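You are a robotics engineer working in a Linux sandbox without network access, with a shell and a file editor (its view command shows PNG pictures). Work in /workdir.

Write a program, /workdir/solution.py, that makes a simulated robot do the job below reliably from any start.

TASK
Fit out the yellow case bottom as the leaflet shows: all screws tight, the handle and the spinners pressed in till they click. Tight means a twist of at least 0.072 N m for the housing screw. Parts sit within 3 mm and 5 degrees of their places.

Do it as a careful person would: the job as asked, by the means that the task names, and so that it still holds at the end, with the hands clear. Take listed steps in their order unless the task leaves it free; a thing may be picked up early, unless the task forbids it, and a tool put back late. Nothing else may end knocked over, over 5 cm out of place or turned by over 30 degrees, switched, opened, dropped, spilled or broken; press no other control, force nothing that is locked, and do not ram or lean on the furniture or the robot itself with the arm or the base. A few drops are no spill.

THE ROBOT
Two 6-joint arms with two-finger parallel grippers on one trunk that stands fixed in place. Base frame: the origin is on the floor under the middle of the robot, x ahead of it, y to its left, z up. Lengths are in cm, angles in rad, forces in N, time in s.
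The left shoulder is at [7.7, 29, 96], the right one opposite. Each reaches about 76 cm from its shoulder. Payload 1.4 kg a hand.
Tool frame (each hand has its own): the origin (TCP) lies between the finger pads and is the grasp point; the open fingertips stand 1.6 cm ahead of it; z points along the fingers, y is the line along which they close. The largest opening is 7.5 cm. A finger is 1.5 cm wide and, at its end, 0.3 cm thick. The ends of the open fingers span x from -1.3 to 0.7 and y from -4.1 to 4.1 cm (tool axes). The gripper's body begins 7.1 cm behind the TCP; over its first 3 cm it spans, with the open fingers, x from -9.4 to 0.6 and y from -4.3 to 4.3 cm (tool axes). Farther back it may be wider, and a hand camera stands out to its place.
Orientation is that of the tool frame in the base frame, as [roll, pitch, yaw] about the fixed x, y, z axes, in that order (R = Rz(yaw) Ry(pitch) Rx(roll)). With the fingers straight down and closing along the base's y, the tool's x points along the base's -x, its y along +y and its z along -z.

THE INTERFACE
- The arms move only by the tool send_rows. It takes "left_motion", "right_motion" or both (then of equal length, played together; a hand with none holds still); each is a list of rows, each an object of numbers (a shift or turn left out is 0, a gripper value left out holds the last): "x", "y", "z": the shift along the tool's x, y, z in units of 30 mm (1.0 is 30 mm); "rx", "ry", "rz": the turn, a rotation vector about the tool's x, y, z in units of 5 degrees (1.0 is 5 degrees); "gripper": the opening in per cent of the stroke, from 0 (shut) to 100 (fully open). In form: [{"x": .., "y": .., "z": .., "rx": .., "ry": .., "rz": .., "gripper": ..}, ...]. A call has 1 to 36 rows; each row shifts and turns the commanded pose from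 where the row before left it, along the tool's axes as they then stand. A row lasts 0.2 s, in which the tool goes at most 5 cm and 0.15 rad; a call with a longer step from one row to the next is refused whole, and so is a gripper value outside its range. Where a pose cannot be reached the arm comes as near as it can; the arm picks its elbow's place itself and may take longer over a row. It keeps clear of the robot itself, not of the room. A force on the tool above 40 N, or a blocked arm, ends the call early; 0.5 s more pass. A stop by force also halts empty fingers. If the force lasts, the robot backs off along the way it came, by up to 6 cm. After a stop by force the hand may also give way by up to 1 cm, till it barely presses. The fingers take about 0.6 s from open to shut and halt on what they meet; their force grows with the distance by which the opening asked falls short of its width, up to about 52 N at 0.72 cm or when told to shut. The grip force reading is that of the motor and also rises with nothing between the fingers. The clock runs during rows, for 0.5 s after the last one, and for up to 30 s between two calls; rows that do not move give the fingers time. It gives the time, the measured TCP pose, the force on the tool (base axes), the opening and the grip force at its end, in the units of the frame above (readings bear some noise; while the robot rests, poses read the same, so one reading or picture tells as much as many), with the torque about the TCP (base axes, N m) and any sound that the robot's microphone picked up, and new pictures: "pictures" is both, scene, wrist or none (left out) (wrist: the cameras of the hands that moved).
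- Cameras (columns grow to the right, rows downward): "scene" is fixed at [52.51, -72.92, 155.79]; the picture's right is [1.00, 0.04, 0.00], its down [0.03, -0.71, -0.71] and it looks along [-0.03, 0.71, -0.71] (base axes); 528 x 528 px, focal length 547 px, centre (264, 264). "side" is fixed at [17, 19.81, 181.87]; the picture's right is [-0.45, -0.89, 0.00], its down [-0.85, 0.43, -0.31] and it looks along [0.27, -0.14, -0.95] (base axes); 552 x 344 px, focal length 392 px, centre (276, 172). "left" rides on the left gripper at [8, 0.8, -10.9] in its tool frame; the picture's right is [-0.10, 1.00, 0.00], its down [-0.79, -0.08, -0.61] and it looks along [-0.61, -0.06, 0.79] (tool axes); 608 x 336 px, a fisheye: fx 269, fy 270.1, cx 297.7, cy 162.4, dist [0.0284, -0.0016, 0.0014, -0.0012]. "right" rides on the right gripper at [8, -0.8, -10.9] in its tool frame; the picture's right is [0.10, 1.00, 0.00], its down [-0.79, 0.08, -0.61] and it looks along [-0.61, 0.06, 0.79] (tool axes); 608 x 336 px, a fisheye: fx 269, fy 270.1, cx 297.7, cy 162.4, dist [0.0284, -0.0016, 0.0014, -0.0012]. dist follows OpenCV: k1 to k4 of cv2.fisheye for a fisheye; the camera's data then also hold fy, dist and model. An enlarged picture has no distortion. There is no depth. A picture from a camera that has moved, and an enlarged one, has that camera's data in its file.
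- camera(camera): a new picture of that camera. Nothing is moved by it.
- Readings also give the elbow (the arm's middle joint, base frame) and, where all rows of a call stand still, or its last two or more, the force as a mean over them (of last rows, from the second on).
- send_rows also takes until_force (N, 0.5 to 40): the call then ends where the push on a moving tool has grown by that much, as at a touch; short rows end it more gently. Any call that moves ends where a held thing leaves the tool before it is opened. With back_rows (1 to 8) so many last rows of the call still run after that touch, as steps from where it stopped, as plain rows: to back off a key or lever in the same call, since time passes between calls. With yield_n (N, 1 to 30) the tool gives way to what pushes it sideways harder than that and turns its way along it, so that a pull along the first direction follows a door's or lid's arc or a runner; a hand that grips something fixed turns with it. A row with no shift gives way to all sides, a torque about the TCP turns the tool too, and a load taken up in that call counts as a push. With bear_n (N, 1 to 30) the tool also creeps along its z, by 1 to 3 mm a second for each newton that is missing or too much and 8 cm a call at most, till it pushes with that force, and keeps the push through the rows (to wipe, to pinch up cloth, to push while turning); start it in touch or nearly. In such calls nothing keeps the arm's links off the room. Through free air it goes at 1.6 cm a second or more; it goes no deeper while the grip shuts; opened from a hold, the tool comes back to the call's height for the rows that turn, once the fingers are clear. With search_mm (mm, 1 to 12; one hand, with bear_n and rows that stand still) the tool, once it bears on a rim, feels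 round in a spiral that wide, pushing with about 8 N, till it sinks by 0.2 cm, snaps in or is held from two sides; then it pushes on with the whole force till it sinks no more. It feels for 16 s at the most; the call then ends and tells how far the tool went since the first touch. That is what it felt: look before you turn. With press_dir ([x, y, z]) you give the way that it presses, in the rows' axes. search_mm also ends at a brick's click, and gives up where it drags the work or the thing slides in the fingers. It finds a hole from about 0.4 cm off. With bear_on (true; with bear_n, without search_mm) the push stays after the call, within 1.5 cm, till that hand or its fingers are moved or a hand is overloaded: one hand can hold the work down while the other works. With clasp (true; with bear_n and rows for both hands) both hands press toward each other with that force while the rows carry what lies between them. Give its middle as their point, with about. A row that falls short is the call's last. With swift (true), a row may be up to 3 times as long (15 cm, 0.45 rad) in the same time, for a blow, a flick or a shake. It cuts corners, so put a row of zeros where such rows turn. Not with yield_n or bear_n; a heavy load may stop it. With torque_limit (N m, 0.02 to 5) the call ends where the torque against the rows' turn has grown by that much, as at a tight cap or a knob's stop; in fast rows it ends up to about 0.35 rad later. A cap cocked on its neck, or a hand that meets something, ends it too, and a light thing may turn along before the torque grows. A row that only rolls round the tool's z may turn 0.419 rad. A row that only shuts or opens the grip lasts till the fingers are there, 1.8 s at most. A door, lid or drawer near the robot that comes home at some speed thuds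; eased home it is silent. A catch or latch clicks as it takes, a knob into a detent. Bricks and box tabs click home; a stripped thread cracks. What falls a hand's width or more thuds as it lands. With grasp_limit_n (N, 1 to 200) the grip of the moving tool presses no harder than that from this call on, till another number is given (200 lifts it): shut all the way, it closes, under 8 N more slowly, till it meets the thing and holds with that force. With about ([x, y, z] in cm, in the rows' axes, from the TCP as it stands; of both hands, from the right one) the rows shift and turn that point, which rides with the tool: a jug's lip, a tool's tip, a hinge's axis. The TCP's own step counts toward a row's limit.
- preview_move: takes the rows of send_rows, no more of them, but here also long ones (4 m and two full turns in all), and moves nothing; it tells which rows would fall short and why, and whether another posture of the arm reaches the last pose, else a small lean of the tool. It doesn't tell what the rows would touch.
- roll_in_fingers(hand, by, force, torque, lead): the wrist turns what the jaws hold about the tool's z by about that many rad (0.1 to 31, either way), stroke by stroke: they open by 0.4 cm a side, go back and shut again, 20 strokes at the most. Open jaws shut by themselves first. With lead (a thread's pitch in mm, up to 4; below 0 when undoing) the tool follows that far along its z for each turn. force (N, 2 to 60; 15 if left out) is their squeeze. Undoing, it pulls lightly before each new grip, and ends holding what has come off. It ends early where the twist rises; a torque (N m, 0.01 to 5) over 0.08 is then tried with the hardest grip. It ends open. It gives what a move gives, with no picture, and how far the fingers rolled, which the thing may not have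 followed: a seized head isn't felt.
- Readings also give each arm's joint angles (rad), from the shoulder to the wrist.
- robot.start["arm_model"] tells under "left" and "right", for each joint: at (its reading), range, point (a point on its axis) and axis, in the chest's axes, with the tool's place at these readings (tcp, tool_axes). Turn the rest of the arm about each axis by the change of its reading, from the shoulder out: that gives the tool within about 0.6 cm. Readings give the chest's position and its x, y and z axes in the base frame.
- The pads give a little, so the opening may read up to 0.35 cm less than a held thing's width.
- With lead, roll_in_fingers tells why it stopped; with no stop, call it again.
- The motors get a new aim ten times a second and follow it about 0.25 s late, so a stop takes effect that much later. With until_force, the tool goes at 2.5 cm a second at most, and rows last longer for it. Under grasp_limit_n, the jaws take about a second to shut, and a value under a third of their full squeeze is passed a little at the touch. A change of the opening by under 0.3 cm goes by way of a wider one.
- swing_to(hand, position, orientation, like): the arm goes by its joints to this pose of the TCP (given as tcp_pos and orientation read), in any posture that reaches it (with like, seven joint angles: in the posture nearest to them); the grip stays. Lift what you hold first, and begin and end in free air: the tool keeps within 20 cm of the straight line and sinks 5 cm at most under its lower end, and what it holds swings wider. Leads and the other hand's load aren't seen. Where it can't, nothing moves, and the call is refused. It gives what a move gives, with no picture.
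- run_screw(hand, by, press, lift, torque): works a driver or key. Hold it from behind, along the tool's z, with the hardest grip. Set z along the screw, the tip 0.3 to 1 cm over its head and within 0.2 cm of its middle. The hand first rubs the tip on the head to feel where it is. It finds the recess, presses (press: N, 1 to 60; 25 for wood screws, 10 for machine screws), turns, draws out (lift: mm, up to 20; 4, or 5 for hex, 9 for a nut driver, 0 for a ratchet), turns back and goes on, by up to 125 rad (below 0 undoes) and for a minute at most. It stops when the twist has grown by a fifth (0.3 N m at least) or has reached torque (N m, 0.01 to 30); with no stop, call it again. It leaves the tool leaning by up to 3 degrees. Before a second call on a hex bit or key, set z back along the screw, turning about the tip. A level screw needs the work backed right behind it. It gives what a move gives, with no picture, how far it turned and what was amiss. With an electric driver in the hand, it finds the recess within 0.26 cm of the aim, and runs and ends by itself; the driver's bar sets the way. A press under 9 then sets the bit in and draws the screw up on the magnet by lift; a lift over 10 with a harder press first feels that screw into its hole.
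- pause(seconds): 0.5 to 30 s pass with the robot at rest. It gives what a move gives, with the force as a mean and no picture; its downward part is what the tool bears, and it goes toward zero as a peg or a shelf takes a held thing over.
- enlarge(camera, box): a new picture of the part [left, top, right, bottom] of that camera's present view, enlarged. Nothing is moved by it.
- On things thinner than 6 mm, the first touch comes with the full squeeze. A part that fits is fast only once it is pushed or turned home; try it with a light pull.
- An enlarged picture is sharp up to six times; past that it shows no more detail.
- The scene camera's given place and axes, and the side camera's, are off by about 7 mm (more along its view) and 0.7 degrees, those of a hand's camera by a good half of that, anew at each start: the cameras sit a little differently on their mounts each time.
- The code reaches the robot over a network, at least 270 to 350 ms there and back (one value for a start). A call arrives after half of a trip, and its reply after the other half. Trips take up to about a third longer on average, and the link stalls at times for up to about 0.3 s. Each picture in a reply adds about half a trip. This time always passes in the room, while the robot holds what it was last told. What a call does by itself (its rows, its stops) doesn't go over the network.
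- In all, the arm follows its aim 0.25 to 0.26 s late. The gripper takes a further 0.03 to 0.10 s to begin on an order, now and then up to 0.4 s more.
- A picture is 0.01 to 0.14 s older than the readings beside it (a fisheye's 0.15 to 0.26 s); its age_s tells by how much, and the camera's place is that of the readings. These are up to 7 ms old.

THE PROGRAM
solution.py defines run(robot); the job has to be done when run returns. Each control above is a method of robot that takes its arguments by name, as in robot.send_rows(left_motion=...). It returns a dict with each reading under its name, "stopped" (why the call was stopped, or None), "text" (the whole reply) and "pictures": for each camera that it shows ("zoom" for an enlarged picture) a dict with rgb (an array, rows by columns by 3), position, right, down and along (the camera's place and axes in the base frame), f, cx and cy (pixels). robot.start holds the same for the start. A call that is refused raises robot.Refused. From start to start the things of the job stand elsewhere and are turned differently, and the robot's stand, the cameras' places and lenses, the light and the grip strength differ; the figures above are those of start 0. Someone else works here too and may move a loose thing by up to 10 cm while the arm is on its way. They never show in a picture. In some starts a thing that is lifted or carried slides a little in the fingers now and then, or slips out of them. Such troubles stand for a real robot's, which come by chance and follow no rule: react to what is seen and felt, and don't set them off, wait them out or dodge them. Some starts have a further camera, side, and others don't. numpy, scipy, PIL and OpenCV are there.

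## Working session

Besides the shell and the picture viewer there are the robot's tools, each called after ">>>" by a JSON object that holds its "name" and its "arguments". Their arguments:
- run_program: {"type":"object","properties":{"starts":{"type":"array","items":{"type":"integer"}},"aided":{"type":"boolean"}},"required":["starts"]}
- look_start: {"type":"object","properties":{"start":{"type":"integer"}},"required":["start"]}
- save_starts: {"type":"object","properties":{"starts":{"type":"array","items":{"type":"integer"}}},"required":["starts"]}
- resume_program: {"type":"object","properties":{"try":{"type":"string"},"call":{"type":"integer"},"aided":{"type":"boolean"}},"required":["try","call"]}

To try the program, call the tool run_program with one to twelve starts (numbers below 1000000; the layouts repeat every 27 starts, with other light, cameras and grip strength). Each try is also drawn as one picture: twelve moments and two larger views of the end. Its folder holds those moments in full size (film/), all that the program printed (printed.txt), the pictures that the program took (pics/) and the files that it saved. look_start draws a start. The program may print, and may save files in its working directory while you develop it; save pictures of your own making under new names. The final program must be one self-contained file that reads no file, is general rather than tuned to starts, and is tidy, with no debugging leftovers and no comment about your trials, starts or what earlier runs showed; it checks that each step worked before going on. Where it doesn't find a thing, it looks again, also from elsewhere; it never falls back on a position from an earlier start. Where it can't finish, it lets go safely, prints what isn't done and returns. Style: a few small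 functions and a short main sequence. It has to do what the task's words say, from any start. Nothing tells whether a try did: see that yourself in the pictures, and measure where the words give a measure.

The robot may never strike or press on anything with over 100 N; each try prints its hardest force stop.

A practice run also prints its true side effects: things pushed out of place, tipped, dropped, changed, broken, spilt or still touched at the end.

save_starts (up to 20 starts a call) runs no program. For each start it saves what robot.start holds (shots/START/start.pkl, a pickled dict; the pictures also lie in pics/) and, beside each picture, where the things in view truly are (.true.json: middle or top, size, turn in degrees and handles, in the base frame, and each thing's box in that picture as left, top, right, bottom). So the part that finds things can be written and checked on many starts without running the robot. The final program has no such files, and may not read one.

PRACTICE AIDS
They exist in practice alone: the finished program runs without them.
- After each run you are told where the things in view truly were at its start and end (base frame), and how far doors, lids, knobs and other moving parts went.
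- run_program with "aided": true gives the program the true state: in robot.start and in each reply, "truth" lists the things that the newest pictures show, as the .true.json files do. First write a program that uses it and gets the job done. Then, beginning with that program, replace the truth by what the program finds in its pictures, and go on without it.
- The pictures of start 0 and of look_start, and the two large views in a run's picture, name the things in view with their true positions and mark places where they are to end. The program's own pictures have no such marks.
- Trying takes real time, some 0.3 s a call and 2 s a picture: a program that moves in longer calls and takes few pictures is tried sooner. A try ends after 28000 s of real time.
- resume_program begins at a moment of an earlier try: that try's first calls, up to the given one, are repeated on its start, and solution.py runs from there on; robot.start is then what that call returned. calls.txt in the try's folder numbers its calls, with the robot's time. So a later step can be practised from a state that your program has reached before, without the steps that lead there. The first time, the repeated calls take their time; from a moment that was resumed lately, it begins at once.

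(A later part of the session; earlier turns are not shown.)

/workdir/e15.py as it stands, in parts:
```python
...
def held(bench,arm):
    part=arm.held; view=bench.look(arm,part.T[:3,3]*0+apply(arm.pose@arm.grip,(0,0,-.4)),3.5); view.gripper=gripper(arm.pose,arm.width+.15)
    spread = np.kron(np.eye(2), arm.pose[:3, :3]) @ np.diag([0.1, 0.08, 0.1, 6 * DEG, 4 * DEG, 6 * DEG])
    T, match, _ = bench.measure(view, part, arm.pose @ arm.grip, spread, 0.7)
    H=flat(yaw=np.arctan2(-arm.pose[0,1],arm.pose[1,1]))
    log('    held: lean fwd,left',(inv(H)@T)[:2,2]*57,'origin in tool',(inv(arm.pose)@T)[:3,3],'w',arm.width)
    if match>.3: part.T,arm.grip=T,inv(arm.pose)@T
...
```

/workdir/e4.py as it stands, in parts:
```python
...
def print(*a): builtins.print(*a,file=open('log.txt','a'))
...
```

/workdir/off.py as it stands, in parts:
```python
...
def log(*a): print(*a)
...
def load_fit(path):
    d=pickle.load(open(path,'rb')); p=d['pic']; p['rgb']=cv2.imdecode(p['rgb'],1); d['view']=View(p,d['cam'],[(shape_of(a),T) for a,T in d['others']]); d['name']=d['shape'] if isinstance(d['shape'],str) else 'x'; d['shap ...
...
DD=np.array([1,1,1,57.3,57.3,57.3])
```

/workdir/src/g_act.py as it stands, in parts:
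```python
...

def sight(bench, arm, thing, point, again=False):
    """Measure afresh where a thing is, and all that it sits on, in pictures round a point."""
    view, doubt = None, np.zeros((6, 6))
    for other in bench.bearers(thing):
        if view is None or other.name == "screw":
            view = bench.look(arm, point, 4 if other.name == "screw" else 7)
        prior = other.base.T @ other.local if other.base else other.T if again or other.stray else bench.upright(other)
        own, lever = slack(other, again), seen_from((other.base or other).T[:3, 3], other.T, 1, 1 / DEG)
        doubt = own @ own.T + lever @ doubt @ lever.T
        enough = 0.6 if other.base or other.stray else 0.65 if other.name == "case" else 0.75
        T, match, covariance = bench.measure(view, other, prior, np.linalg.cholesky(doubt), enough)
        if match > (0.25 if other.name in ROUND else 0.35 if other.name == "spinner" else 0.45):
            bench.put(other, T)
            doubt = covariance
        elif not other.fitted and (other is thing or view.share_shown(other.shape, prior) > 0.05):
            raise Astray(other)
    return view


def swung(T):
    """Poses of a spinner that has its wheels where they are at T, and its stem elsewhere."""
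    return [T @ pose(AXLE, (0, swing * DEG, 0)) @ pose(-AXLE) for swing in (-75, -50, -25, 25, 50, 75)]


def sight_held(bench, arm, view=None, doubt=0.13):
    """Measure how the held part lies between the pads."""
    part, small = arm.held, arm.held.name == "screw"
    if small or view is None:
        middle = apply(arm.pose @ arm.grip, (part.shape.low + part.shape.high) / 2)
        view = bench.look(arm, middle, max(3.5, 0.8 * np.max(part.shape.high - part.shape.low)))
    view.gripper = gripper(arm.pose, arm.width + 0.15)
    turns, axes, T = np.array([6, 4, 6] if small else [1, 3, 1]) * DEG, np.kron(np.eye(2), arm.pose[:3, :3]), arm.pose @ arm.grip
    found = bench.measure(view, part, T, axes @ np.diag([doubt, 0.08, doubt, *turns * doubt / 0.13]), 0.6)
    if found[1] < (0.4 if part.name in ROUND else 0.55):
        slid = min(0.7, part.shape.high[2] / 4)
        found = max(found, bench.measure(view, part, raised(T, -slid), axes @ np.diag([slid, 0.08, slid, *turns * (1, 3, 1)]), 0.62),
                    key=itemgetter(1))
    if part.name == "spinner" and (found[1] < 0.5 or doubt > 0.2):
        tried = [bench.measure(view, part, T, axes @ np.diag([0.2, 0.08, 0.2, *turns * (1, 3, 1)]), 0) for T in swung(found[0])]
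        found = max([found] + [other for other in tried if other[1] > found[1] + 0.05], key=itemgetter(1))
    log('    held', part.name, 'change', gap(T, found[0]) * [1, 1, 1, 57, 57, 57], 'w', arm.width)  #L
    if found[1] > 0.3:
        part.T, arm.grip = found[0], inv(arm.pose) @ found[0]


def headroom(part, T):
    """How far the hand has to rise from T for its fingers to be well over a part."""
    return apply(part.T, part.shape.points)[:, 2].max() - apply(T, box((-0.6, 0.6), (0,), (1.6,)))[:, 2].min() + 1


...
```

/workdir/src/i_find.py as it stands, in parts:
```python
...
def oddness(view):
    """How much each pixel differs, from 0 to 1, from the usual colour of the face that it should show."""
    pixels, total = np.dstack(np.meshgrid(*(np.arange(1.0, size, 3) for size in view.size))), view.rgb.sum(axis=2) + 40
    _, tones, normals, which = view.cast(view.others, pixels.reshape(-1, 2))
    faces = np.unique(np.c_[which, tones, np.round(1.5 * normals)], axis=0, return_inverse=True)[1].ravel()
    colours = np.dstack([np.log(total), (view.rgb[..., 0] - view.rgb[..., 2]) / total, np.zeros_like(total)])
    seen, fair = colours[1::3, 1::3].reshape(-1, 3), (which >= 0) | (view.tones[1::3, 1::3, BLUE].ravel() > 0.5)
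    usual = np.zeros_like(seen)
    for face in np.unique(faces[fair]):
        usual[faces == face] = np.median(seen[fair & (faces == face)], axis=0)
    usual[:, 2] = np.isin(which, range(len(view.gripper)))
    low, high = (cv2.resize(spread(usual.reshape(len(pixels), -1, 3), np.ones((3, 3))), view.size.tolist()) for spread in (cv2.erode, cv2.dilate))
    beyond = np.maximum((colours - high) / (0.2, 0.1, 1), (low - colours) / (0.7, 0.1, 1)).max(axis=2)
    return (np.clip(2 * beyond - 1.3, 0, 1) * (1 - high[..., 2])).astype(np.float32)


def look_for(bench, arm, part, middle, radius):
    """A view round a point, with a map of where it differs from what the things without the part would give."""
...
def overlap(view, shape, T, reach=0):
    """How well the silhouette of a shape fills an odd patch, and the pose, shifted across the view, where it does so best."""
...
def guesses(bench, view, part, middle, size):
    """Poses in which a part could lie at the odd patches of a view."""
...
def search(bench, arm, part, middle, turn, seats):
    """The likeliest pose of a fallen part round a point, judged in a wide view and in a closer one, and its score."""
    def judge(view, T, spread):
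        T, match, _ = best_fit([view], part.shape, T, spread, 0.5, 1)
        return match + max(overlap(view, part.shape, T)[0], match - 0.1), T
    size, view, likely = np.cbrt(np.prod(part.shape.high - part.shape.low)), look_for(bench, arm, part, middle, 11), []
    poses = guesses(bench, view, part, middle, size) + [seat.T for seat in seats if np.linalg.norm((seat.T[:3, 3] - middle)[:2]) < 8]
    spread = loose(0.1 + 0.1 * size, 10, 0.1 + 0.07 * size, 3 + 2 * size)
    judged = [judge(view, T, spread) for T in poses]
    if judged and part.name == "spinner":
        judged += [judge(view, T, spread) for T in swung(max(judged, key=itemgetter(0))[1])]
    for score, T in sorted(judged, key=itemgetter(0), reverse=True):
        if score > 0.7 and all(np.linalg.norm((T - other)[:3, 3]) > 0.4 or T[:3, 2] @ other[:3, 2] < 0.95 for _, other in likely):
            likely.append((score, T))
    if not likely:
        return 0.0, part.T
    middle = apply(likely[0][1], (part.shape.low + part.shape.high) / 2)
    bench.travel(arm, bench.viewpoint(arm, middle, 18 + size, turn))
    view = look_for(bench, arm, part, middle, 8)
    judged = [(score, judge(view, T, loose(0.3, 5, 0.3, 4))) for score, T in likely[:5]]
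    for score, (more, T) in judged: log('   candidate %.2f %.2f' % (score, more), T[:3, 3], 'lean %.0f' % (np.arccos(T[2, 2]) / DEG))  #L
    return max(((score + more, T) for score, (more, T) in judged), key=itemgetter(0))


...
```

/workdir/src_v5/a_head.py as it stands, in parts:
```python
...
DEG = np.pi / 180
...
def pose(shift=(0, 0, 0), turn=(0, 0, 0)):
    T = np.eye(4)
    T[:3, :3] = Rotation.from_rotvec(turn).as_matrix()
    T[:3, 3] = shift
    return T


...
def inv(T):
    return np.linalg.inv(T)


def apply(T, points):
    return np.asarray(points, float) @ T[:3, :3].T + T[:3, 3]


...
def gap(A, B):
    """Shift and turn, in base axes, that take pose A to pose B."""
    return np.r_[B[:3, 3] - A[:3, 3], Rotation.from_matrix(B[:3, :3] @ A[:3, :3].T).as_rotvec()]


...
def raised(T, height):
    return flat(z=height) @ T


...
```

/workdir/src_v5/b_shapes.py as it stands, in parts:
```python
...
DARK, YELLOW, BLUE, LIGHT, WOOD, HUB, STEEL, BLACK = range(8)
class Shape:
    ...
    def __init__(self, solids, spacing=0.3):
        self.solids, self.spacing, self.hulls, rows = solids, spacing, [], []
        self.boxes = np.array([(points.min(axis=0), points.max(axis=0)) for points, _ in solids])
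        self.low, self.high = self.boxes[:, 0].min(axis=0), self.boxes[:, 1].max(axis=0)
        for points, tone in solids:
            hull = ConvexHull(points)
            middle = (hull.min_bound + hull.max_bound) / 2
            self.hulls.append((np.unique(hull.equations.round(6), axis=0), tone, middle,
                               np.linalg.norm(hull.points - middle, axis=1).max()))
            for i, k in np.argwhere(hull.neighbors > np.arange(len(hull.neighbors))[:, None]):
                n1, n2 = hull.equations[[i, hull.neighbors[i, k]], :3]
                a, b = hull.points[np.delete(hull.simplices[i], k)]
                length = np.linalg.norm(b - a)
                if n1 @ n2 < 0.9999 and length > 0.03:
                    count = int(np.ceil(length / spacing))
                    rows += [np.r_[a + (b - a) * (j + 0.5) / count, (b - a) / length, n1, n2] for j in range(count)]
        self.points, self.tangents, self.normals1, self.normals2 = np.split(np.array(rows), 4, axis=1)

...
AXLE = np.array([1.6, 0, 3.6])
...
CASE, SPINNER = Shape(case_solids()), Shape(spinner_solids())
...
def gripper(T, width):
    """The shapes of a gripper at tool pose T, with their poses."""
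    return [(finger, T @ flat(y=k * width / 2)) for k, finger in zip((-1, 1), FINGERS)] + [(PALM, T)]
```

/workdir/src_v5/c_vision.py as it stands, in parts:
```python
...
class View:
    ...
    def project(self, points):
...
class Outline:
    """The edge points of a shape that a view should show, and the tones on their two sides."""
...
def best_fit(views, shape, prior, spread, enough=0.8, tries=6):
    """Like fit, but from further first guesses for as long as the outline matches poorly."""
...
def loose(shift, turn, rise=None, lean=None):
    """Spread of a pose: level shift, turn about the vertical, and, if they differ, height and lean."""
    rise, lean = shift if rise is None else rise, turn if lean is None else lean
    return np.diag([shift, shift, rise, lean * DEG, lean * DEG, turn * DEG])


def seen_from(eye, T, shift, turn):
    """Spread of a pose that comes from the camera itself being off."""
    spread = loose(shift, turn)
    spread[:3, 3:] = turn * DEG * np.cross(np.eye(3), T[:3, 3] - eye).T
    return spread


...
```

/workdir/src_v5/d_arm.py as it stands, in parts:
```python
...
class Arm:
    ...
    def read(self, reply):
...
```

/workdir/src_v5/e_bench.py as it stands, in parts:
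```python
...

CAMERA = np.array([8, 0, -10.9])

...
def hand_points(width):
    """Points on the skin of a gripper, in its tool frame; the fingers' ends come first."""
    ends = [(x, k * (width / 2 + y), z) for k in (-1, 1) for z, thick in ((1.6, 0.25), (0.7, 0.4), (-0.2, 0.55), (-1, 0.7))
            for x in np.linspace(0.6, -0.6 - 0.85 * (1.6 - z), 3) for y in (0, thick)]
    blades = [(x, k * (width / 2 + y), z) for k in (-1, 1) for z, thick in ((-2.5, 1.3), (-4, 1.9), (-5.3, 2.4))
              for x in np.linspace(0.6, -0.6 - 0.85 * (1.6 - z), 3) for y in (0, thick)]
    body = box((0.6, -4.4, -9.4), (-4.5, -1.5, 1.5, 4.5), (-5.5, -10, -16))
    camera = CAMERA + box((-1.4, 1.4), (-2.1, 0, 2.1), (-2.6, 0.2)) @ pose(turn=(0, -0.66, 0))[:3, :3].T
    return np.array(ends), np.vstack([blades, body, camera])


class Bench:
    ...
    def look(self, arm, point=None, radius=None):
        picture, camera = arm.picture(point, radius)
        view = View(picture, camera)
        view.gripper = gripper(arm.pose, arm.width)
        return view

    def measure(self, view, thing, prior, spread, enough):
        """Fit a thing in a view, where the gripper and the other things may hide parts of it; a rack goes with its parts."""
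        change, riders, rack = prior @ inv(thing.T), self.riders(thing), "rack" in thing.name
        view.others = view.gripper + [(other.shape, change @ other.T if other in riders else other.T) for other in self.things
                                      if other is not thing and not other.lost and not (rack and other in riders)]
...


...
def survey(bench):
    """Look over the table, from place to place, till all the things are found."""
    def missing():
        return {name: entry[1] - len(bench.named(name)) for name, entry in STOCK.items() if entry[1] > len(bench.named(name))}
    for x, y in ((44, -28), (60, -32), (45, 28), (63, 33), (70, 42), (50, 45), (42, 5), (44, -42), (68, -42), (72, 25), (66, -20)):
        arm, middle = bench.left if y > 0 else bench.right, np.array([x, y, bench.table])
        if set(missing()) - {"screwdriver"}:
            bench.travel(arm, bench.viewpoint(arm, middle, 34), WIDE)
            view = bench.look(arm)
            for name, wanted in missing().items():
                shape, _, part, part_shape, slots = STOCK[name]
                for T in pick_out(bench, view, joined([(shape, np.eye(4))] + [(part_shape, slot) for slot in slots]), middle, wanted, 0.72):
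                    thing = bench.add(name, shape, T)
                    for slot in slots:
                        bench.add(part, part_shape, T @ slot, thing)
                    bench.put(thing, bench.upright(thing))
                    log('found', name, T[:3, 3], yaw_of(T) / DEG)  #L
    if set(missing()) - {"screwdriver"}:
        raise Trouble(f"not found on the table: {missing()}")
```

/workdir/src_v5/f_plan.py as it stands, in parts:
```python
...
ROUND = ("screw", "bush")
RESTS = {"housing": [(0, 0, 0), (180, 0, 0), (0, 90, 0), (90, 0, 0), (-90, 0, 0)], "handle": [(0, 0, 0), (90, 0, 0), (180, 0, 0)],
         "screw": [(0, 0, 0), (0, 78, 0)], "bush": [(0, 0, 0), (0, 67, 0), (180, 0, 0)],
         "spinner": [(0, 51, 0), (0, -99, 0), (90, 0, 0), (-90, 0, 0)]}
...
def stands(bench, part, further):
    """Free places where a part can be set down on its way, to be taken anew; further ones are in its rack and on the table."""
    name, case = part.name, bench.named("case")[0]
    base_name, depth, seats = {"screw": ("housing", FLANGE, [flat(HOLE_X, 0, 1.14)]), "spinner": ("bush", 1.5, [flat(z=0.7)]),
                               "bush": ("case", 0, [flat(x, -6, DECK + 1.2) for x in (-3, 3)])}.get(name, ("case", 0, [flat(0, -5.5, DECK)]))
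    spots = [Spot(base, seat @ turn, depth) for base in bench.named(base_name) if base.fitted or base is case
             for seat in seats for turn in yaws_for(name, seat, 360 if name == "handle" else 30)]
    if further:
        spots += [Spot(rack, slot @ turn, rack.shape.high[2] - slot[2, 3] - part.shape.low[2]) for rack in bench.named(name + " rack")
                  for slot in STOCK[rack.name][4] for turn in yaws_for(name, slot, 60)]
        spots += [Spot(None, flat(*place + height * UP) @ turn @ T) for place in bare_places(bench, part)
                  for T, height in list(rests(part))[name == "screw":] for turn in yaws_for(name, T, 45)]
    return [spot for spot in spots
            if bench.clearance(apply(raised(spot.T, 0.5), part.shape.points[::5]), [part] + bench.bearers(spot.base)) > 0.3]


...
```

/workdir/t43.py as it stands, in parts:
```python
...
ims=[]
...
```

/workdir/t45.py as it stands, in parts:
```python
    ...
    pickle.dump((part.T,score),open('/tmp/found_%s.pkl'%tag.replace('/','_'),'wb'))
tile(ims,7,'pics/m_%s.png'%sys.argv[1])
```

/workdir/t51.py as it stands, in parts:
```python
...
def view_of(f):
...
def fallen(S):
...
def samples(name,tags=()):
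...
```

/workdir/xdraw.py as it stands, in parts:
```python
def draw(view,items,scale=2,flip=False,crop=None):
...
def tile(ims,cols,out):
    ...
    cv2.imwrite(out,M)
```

```bash
cd /workdir; python3 - <<'E'
p='src/i_find.py'; s=open(p).read()
s=s.replace('''    beyond = np.maximum((colours - high) / (0.2, 0.1, 1), (low - colours) / (0.7, 0.1, 1)).max(axis=2)
    return (np.clip(2 * beyond - 1.3, 0, 1) * (1 - high[..., 2])).astype(np.float32)
''','''    beyond = np.maximum((colours - high) / (0.25, 0.1, 1), (low - colours) / (0.7, 0.1, 1)).max(axis=2)
    grey = np.clip((0.3 - np.abs(colours[..., 1])) / 0.1, 0, 1)
    return (np.clip(2 * beyond - 1.3, 0, 1) * grey * (1 - high[..., 2])).astype(np.float32)
''')
s=s.replace('''    usual[:, 2] = np.isin(which, range(len(view.gripper)))
    low, high = (cv2.resize(spread(usual.reshape(len(pixels), -1, 3), np.ones((3, 3))), view.size.tolist()) for spread in (cv2.erode, cv2.dilate))
''','''    leeway = np.c_[0.15 * (tones != DARK), 0 * tones, np.isin(which, range(len(view.gripper)))]
    low, high = (cv2.resize(widen(bound.reshape(len(pixels), -1, 3), np.ones((3, 3))), view.size.tolist())
                 for widen, bound in ((cv2.erode, usual), (cv2.dilate, usual + leeway)))
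''')
open(p,'w').write(s)
p='src/f_plan.py'; s=open(p).read()
s=s.replace('"screw": [(0, 0, 0), (0, 78, 0)]','"screw": [(0, 0, 0), (180, 0, 0), (0, 78, 0)]').replace('[name == "screw":]','[2 * (name == "screw"):]')
open(p,'w').write(s)
p='src/g_act.py'; s=open(p).read()
old=s[s.index('def sight_held'):s.index('def headroom')]
new='''def sight_held(bench, arm, view=None, doubt=0.13):
    """Measure how the held part lies between the pads."""
    def spread(across, along, turns):
        axes = (arm.pose @ pose(turn=(0, CAMERA_TILT, 0)))[:3, :3]
        return np.kron(np.eye(2), axes) @ np.diag([across, 0.08, along, *np.multiply(turns, (6, 4, 6) if small else (1, 3, 1)) * DEG])
    part, small, T = arm.held, arm.held.name == "screw", arm.pose @ arm.grip
    if small or view is None:
        view = bench.look(arm, apply(T, part.shape.middle), max(3.5, 0.8 * np.max(part.shape.high - part.shape.low)))
    view.gripper = gripper(arm.pose, arm.width + 0.15)
    found = bench.measure(view, part, T, spread(doubt, 0.13 if small else doubt, doubt / 0.13), 0.6)
    if found[1] < (0.4 if part.name in ROUND else 0.55):
        slid = min(0.7, part.shape.high[2] / 4)
        found = max(found, bench.measure(view, part, raised(T, -slid), spread(slid, slid, (1, 3, 1)), 0.62), key=itemgetter(1))
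    if part.name == "spinner" and (found[1] < 0.5 or doubt > 0.2):
        tried = [bench.measure(view, part, *variant, 0) for variant in swung(found[0])]
        found = max([found] + [other for other in tried if other[1] > found[1] + 0.05], key=itemgetter(1))
    log('    held', part.name, 'change', gap(T, found[0]) * [1, 1, 1, 57, 57, 57], 'w', arm.width)  #L
    if found[1] > 0.3:
        part.T, arm.grip = found[0], inv(arm.pose) @ found[0]


'''
s=s.replace(old,new)
old=s[s.index('def swung'):s.index('def sight_held')]
new='''def swung(T):
    """Poses of a spinner that has its wheels where they are at T and its stem elsewhere, each with its spread."""
    poses = [T @ pose(AXLE, (0, swing * DEG, 0)) @ pose(-AXLE) for swing in (-75, -50, -25, 0, 25, 50, 75)]
    return [(other, seen_from(apply(T, AXLE), other, 0.1, 8)) for other in poses]


'''
s=s.replace(old,new)
open(p,'w').write(s)
p='src/b_shapes.py'; s=open(p).read()
s=s.replace('''self.boxes[:, 1].max(axis=0)
''','''self.boxes[:, 1].max(axis=0)
        self.middle = (self.low + self.high) / 2
''')
open(p,'w').write(s)
p='src/e_bench.py'; s=open(p).read()
s=s.replace('CAMERA = np.array([8, 0, -10.9])','CAMERA, CAMERA_TILT = np.array([8, 0, -10.9]), -0.66  # in the tool frame').replace('pose(turn=(0, -0.66, 0))','pose(turn=(0, CAMERA_TILT, 0))')
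s=s.replace('((44, -28), (60, -32), (45, 28), (63, 33), (70, 42), (50, 45), (42, 5),','((44, -28), (60, -32), (40, -4), (45, 28), (63, 33), (70, 42), (50, 45), (42, 5),')
open(p,'w').write(s)
p='src/i_find.py'; s=open(p).read()
s=s.replace("judged += [judge(view, T, spread) for T in swung(max(judged, key=itemgetter(0))[1])]","judged += [judge(view, *variant) for variant in swung(max(judged, key=itemgetter(0))[1])]").replace("(part.shape.low + part.shape.high) / 2","part.shape.middle")
open(p,'w').write(s)
E
cat > t53.py <<'E'
# swung variants on the held spinner of start 28
__name__='x'; exec(open('/workdir/off.py').read())
d=load_fit('runs/036_start28/fit537.pkl'); T0=d['res'][0]; print(d['res'][1]); ims=[cv2.resize(draw(d['view'],[(SPINNER,T0)],1,True),(400,400))]
for T,sp in swung(T0):
    R,m,_=best_fit([d['view']],SPINNER,T,sp,0); o=Outline(d['view'],SPINNER,R,5000); n=len(o.points)
    print('%.2f'%m,n,'%.0f'%((m-.4)*n),gap(T0,R)*DD, apply(R,AXLE)-apply(T0,AXLE)); ims.append(cv2.resize(draw(d['view'],[(SPINNER,R)],1,True),(400,400)))
tile(ims,4,'pics/m.png')
E
python3 t53.py
```

```text
0.6494464944649446
0.56 299 47 [ -4.714   1.148   0.084  -2.969 -17.538  73.264] [-0.027  0.036  0.008]
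0.57 306 51 [ -2.794   1.443   0.167  -2.317 -10.004  45.531] [-0.032  0.001 -0.01 ]
0.70 306 93 [-1.821  1.24   0.176 -2.061 -7.395 31.692] [-0.005 -0.009  0.002]
0.61 264 56 [ 0.189 -0.243 -0.038  1.079  1.614 -4.698] [-0.015  0.03   0.008]
0.59 280 54 [  0.794  -1.769  -0.456   1.641   7.935 -28.487] [-0.037  0.01  -0.009]
0.61 266 56 [  0.7    -3.449  -0.871   2.604  13.704 -53.075] [-0.037  0.001 -0.016]
0.73 232 76 [ -0.035  -4.825  -1.221   3.874  18.991 -75.912] [-0.032  0.002 -0.013]
```

View /workdir/pics/m.png

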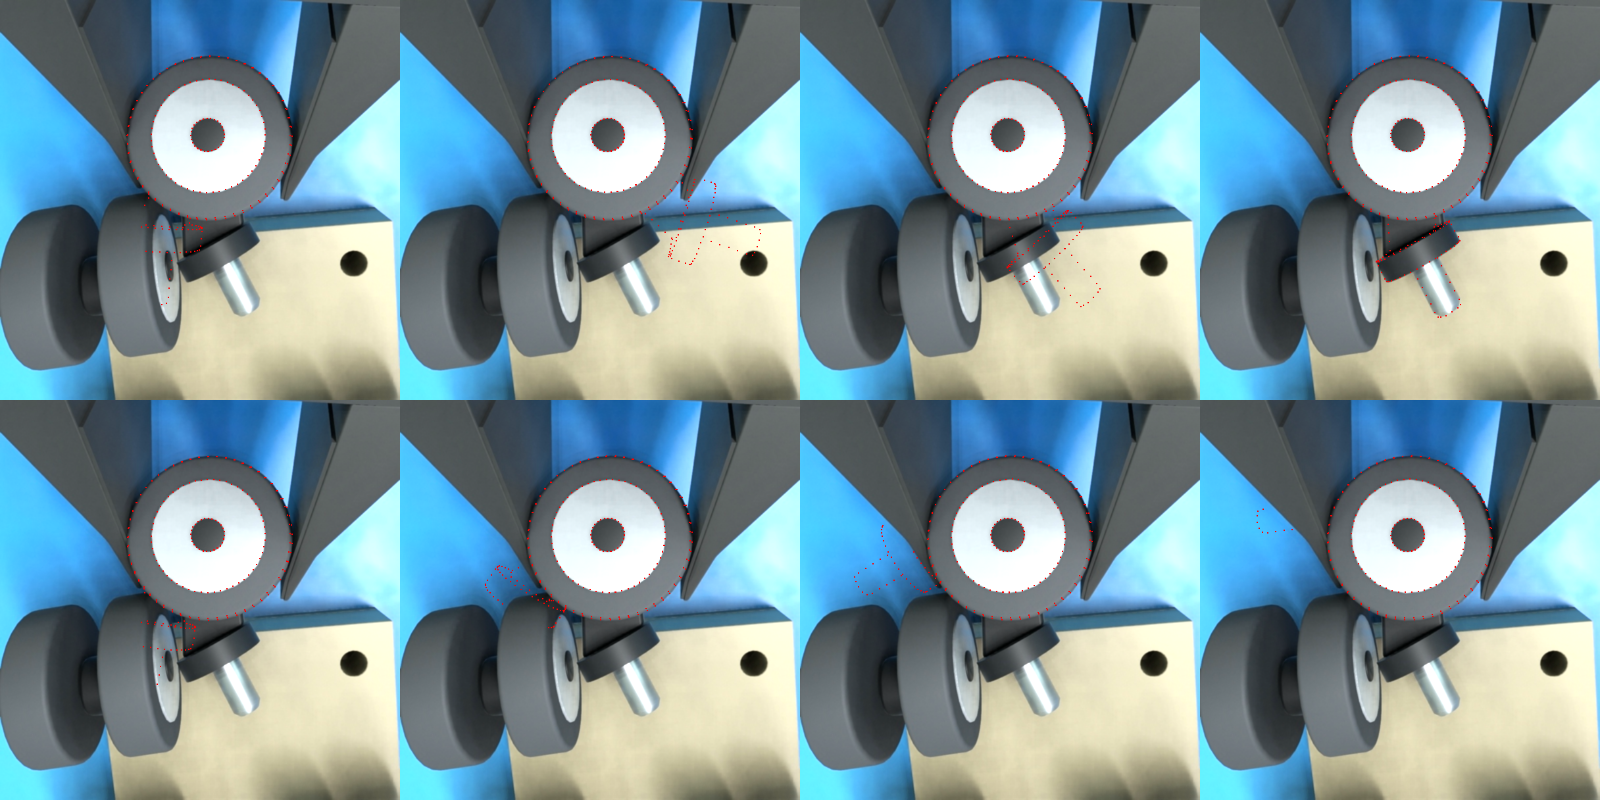

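```bash
cd /workdir; python3 - <<'E'
p='src/g_act.py'; s=open(p).read()
old=s[s.index('def swung'):s.index('def sight_held')]
s=s.replace(old,'')
new='''def best_swing(view, T):
    """Fit a spinner whose wheels are at T while its stem may have swung round them."""
    tried = []
    for swing in range(-75, 76, 25):
        guess = T @ pose(AXLE, (0, swing * DEG, 0)) @ pose(-AXLE)
        found = best_fit([view], SPINNER, guess, seen_from(apply(T, AXLE), guess, 0.1, 8), tries=0)
        tried.append(((found[1] - 0.4) * len(Outline(view, SPINNER, found[0]).points) - 0.1 * abs(swing), found))
    return max(tried, key=itemgetter(0))[1]


def sight(bench'''
s=s.replace('def sight(bench',new,1)
s=s.replace('''        tried = [bench.measure(view, part, *variant, 0) for variant in swung(found[0])]
        found = max([found] + [other for other in tried if other[1] > found[1] + 0.05], key=itemgetter(1))
''','''        found = best_swing(view, found[0])
''')
s=s.replace('''        if match > (0.25 if other.name in ROUND''','''        if other.stray and other.name == "spinner" and not again:
            T, match, _ = best_swing(view, T)
        if match > (0.25 if other.name in ROUND''')
open(p,'w').write(s)
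p='src/i_find.py'; s=open(p).read()
s=s.replace('''        judged += [judge(view, *variant) for variant in swung(max(judged, key=itemgetter(0))[1])]''','''        judged.append(judge(view, best_swing(view, max(judged, key=itemgetter(0))[1])[0], loose(0.1, 2)))''')
open(p,'w').write(s)
E
cat > t54.py <<'E'
# candidates with separate match / overlap
__name__='x'; exec(open('/workdir/t51.py').read())
ims=[]
for S,b,part in samples(sys.argv[1],sys.argv[2:]):
    tr=fallen(S); name=S['name']; print(S['tag'],'truth',tr[:5],'last',S['last'][:2],flush=True)
    v=view_of(S['views'][0]); b.look=lambda *a:v; v=look_for(b,b.left,part,None,None); middle=np.r_[S['last'][:2],b.table+2]
    size=np.cbrt(np.prod(part.shape.high-part.shape.low)); t=time.time()
    seats=[s for s in stands(b,part,True) if s.depth]
    poses=guesses(b,v,part,middle,size)+[s.T for s in seats if np.linalg.norm((s.T[:3,3]-middle)[:2])<8]
    spread=loose(0.1+0.1*size,10,0.1+0.07*size,3+2*size); R=[]
    for T in poses:
        T,m,_=best_fit([v],part.shape,T,spread,.5,1); R.append((m,overlap(v,part.shape,T)[0],T))
    R.sort(key=lambda r:-r[0]-r[1]); shown=[]
    for m,o,T in R:
        if all(np.linalg.norm((T-U)[:3,3])>.4 or T[:3,2]@U[:3,2]<.95 for U in shown) and len(shown)<5:
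            shown.append(T); c=apply(T,part.shape.middle); print('    m %.2f o %.2f  lean %3.0f  off %.1f'%(m,o,np.arccos(T[2,2])/DEG,np.linalg.norm(c[:2]-tr[:2])),c)
    print('    %d poses %.0fs'%(len(poses),time.time()-t))
    c=v.project(apply(shown[0],part.shape.middle)); h=40 if name=='screw' else 60 if name=='bush' else 150; c=np.clip(c,h,608-h)
    ims.append(cv2.putText(cv2.resize(draw(v,[(part.shape,shown[0])],3 if h<100 else 1,True,(c[0]-h,c[1]-h,c[0]+h,c[1]+h)),(240,240)),S['tag'],(3,15),0,.5,(0,0,255),2))
tile(ims,6,'pics/m_%s.png'%sys.argv[1])
E
export OMP_NUM_THREADS=1; (python3 t54.py screw > /tmp/o1.txt 2>&1 &) ; python3 t54.py spinner > /tmp/o2.txt 2>&1; sleep 20; cat /tmp/o1.txt /tmp/o2.txt
```

```text
27sc127 truth [55.7 -8.8 78.3 10.  78. ] last [54.89 -9.98]
    m 0.56 o 0.77  lean  81  off 0.2 [55.917 -8.727 78.377]
    m 0.42 o 0.62  lean  79  off 0.2 [55.849 -8.694 78.349]
    m 0.36 o 0.61  lean 177  off 17.8 [ 71.148 -17.643  74.845]
    m 0.45 o 0.50  lean 170  off 0.4 [55.527 -8.388 78.688]
    m 0.50 o 0.44  lean  81  off 18.3 [ 71.706 -17.611  74.582]
    16 poses 3s
28sc179 truth [  38.   -31.    75.9 -165.    39. ] last [ 36.66 -34.53]
    m 0.70 o 0.40  lean   5  off 2.0 [ 36.096 -31.652  76.591]
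    m 0.39 o 0.50  lean 173  off 2.0 [ 36.221 -31.975  76.534]
    m 0.43 o 0.44  lean  75  off 1.7 [ 36.482 -31.757  75.801]
    m 0.37 o 0.50  lean  78  off 1.8 [ 36.518 -31.958  75.854]
    m 0.42 o 0.32  lean  71  off 1.8 [ 36.733 -32.314  75.787]
    17 poses 4s
29sc151 truth [ 41.8 -10.2  74.3 -39.   78. ] last [ 39.63 -15.83]
    m 0.50 o 0.72  lean  78  off 1.3 [ 42.475 -11.342  74.072]
    m 0.42 o 0.62  lean   9  off 1.5 [ 42.119 -11.699  74.559]
    m 0.38 o 0.61  lean 171  off 1.3 [ 42.127 -11.449  74.535]
    m 0.53 o 0.42  lean  77  off 2.2 [ 39.618 -10.17   74.222]
    m 0.45 o 0.47  lean  77  off 2.2 [ 39.632 -10.06   74.095]
    17 poses 4s
30sc127 truth [ 49.9  -8.4  80.1 -73.    0. ] last [49.86 -8.21]
    m 0.66 o 0.39  lean   4  off 1.4 [48.59  -9.003 81.462]
    m 0.54 o 0.33  lean  77  off 0.5 [49.648 -7.983 79.485]
    m 0.48 o 0.37  lean 177  off 1.4 [48.759 -9.124 81.489]
    m 0.48 o 0.31  lean  79  off 0.1 [49.952 -8.312 79.554]
    m 0.49 o 0.29  lean  79  off 0.5 [50.333 -8.58  79.481]
    17 poses 4s
31sc148 truth [  39.9  -21.5   74.3 -158.    78. ] last [ 43.39 -26.52]
    m 0.70 o 0.71  lean  78  off 1.6 [ 41.078 -20.352  74.457]
    m 0.70 o 0.53  lean 174  off 1.6 [ 41.35  -20.828  74.858]
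    m 0.62 o 0.51  lean 172  off 1.1 [ 40.947 -21.128  75.998]
    m 0.41 o 0.59  lean  74  off 1.7 [ 41.172 -20.426  74.44 ]
    m 0.47 o 0.48  lean   1  off 0.8 [ 40.639 -21.256  76.02 ]
    17 poses 3s
32sc100 truth [ 62.1  10.1  80.1 -31.    0. ] last [61.25 10.51]
    m 0.73 o 0.56  lean   2  off 0.7 [61.411 10.124 80.187]
    m 0.66 o 0.53  lean  86  off 0.4 [61.76  10.014 79.823]
    m 0.56 o 0.40  lean  79  off 0.5 [61.694  9.775 79.826]
    m 0.46 o 0.49  lean  78  off 0.1 [61.965 10.107 79.787]
    m 0.50 o 0.33  lean  87  off 0.3 [62.028  9.828 79.659]
    17 poses 3s
34sc99 truth [ 39.4 -24.8  75.5 -48.   78. ] last [ 41.08 -22.08]
    m 0.66 o 0.61  lean  81  off 2.0 [ 40.901 -23.423  75.765]
    m 0.54 o 0.55  lean 173  off 12.8 [ 33.167 -13.566  75.01 ]
    m 0.63 o 0.44  lean  82  off 12.8 [ 32.852 -13.747  74.61 ]
    m 0.39 o 0.56  lean   4  off 12.7 [ 33.105 -13.79   75.043]
    m 0.42 o 0.51  lean  78  off 12.6 [ 33.32  -13.775  74.574]
    17 poses 3s
36sc122 truth [ 54.  -23.7  78.8 -99.  180. ] last [ 57.94 -23.24]
    m 0.67 o 0.87  lean 179  off 1.7 [ 55.176 -22.501  78.549]
    m 0.53 o 0.80  lean  78  off 2.1 [ 55.633 -22.381  78.138]
    m 0.40 o 0.72  lean   7  off 1.4 [ 54.817 -22.568  78.478]
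    m 0.79 o 0.00  lean  77  off 10.3 [ 56.226 -33.721  79.969]
    m 0.32 o 0.46  lean  78  off 1.2 [ 54.736 -22.743  77.956]
    17 poses 3s
37sc121 truth [  37.4  -22.9   75.5 -112.    78. ] last [ 37.64 -24.42]
    m 0.46 o 0.66  lean  80  off 0.7 [ 36.687 -23.093  75.204]
    m 0.49 o 0.44  lean 178  off 0.6 [ 36.853 -23.055  75.538]
    m 0.39 o 0.46  lean  75  off 0.7 [ 36.729 -23.092  75.159]
    m 0.34 o 0.47  lean   2  off 0.8 [ 36.604 -23.064  75.574]
    m 0.38 o 0.40  lean  79  off 0.8 [ 36.616 -22.898  75.185]
    17 poses 4s
39sc105 truth [ 40.8 -20.   75.2 -70.    0. ] last [ 41.68 -21.85]
    m 0.68 o 0.78  lean 172  off 1.4 [ 41.501 -21.175  75.596]
    m 0.71 o 0.68  lean   3  off 1.3 [ 41.435 -21.177  74.872]
    m 0.53 o 0.66  lean   1  off 1.3 [ 41.105 -21.291  75.631]
    m 0.47 o 0.53  lean  77  off 1.8 [ 42.062 -21.288  75.193]
    m 0.45 o 0.51  lean  81  off 1.6 [ 42.058 -21.006  75.232]
    17 poses 4s
41sc127 truth [  37.3  -17.1   75.5 -157.    78. ] last [ 36.6  -16.76]
    m 0.62 o 0.55  lean  81  off 0.3 [ 37.129 -17.362  75.345]
    m 0.55 o 0.52  lean  79  off 5.1 [ 37.37  -12.028  74.36 ]
    m 0.51 o 0.42  lean 177  off 0.7 [ 37.435 -17.785  75.807]
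    m 0.44 o 0.47  lean 171  off 4.4 [ 36.897 -12.706  75.381]
    m 0.36 o 0.49  lean  78  off 4.9 [ 37.297 -12.162  74.407]
    17 poses 4s
27sp254 truth [ 43.1 -32.9  76.6  18.   85. ] last [ 55.12 -30.37]
    m 0.42 o 0.09  lean 105  off 2.5 [ 42.74  -35.344  76.151]
    m 0.31 o 0.11  lean 108  off 2.1 [ 44.012 -34.804  77.145]
    m 0.26 o 0.08  lean  90  off 1.7 [ 44.201 -34.188  77.799]
    m 0.22 o 0.10  lean 114  off 1.8 [ 44.008 -34.427  76.731]
    m 0.21 o 0.08  lean 105  off 1.8 [ 44.405 -34.185  77.239]
    22 poses 8s
28sp408 truth [  58.   -39.4   77.  -175.   102. ] last [ 52.55 -35.13]
    m 0.68 o 0.53  lean  99  off 2.4 [ 57.715 -41.804  76.893]
    m 0.56 o 0.65  lean 102  off 2.0 [ 56.592 -40.792  76.965]
    m 0.59 o 0.58  lean  99  off 2.0 [ 57.531 -41.374  76.93 ]
    m 0.63 o 0.54  lean  82  off 4.0 [ 56.985 -43.287  76.653]
    m 0.63 o 0.53  lean  76  off 4.5 [ 56.216 -43.489  76.579]
    20 poses 6s
28sp444 truth [ 50.6 -19.4  76.6  57.   64. ] last [ 50.14 -12.61]
    m 0.47 o 0.72  lean  61  off 0.8 [ 49.959 -19.834  76.633]
    m 0.44 o 0.74  lean  58  off 0.6 [ 50.033 -19.202  76.599]
    m 0.45 o 0.68  lean  70  off 1.4 [ 49.701 -18.322  76.821]
    m 0.32 o 0.77  lean  70  off 1.2 [ 50.057 -20.462  76.463]
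    m 0.17 o 0.67  lean 101  off 2.7 [ 48.398 -20.953  78.033]
    28 poses 9s
29sp284 truth [ 69.1 -10.5  77.2 163.   61. ] last [ 63.17 -11.59]
    m 0.20 o 0.61  lean  94  off 9.5 [70.631 -1.104 80.362]
    m 0.29 o 0.50  lean  54  off 8.4 [77.376 -9.102 75.168]
    m 0.25 o 0.53  lean 103  off 8.3 [77.282 -8.958 76.278]
    m 0.23 o 0.53  lean  44  off 1.0 [ 68.505 -11.292  81.384]
    m 0.20 o 0.54  lean  46  off 7.4 [69.047 -3.07  79.263]
    28 poses 11s
31sp240 truth [ 54.7 -35.4  78.3 -83.    4. ] last [ 56.53 -31.86]
    m 0.80 o 0.83  lean   3  off 2.6 [ 56.566 -33.576  78.624]
    m 0.76 o 0.80  lean  31  off 2.7 [ 56.539 -33.392  78.68 ]
    m 0.64 o 0.71  lean  42  off 2.1 [ 56.8   -35.044  79.131]
    m 0.64 o 0.70  lean  96  off 2.2 [ 56.852 -35.364  79.943]
    m 0.60 o 0.70  lean  95  off 3.4 [ 56.395 -32.463  79.923]
    21 poses 7s
35sp178 truth [ 53.2 -30.8  78.  -57.   50. ] last [ 51.42 -29.43]
    m 0.71 o 0.52  lean  50  off 1.6 [ 52.932 -32.34   77.921]
    m 0.60 o 0.50  lean 103  off 1.4 [ 52.864 -32.183  78.694]
    m 0.62 o 0.47  lean  47  off 3.8 [ 54.267 -34.482  77.836]
    m 0.64 o 0.46  lean  99  off 4.1 [ 54.404 -34.676  78.614]
    m 0.59 o 0.50  lean  20  off 2.0 [ 53.226 -32.81   77.348]
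    22 poses 8s
36sp213 truth [ 57.  -36.5  79.  -90.    8. ] last [ 58.1  -33.44]
    m 0.74 o 0.28  lean   1  off 1.9 [ 58.501 -35.35   78.732]
    m 0.23 o 0.39  lean  53  off 20.5 [ 72.987 -23.626  75.559]
    m 0.22 o 0.39  lean  96  off 20.4 [ 72.68  -23.509  76.38 ]
    m 0.17 o 0.29  lean  10  off 3.5 [ 59.6   -34.212  78.365]
    m 0.13 o 0.33  lean  84  off 19.9 [ 73.147 -24.825  76.376]
    22 poses 8s
```

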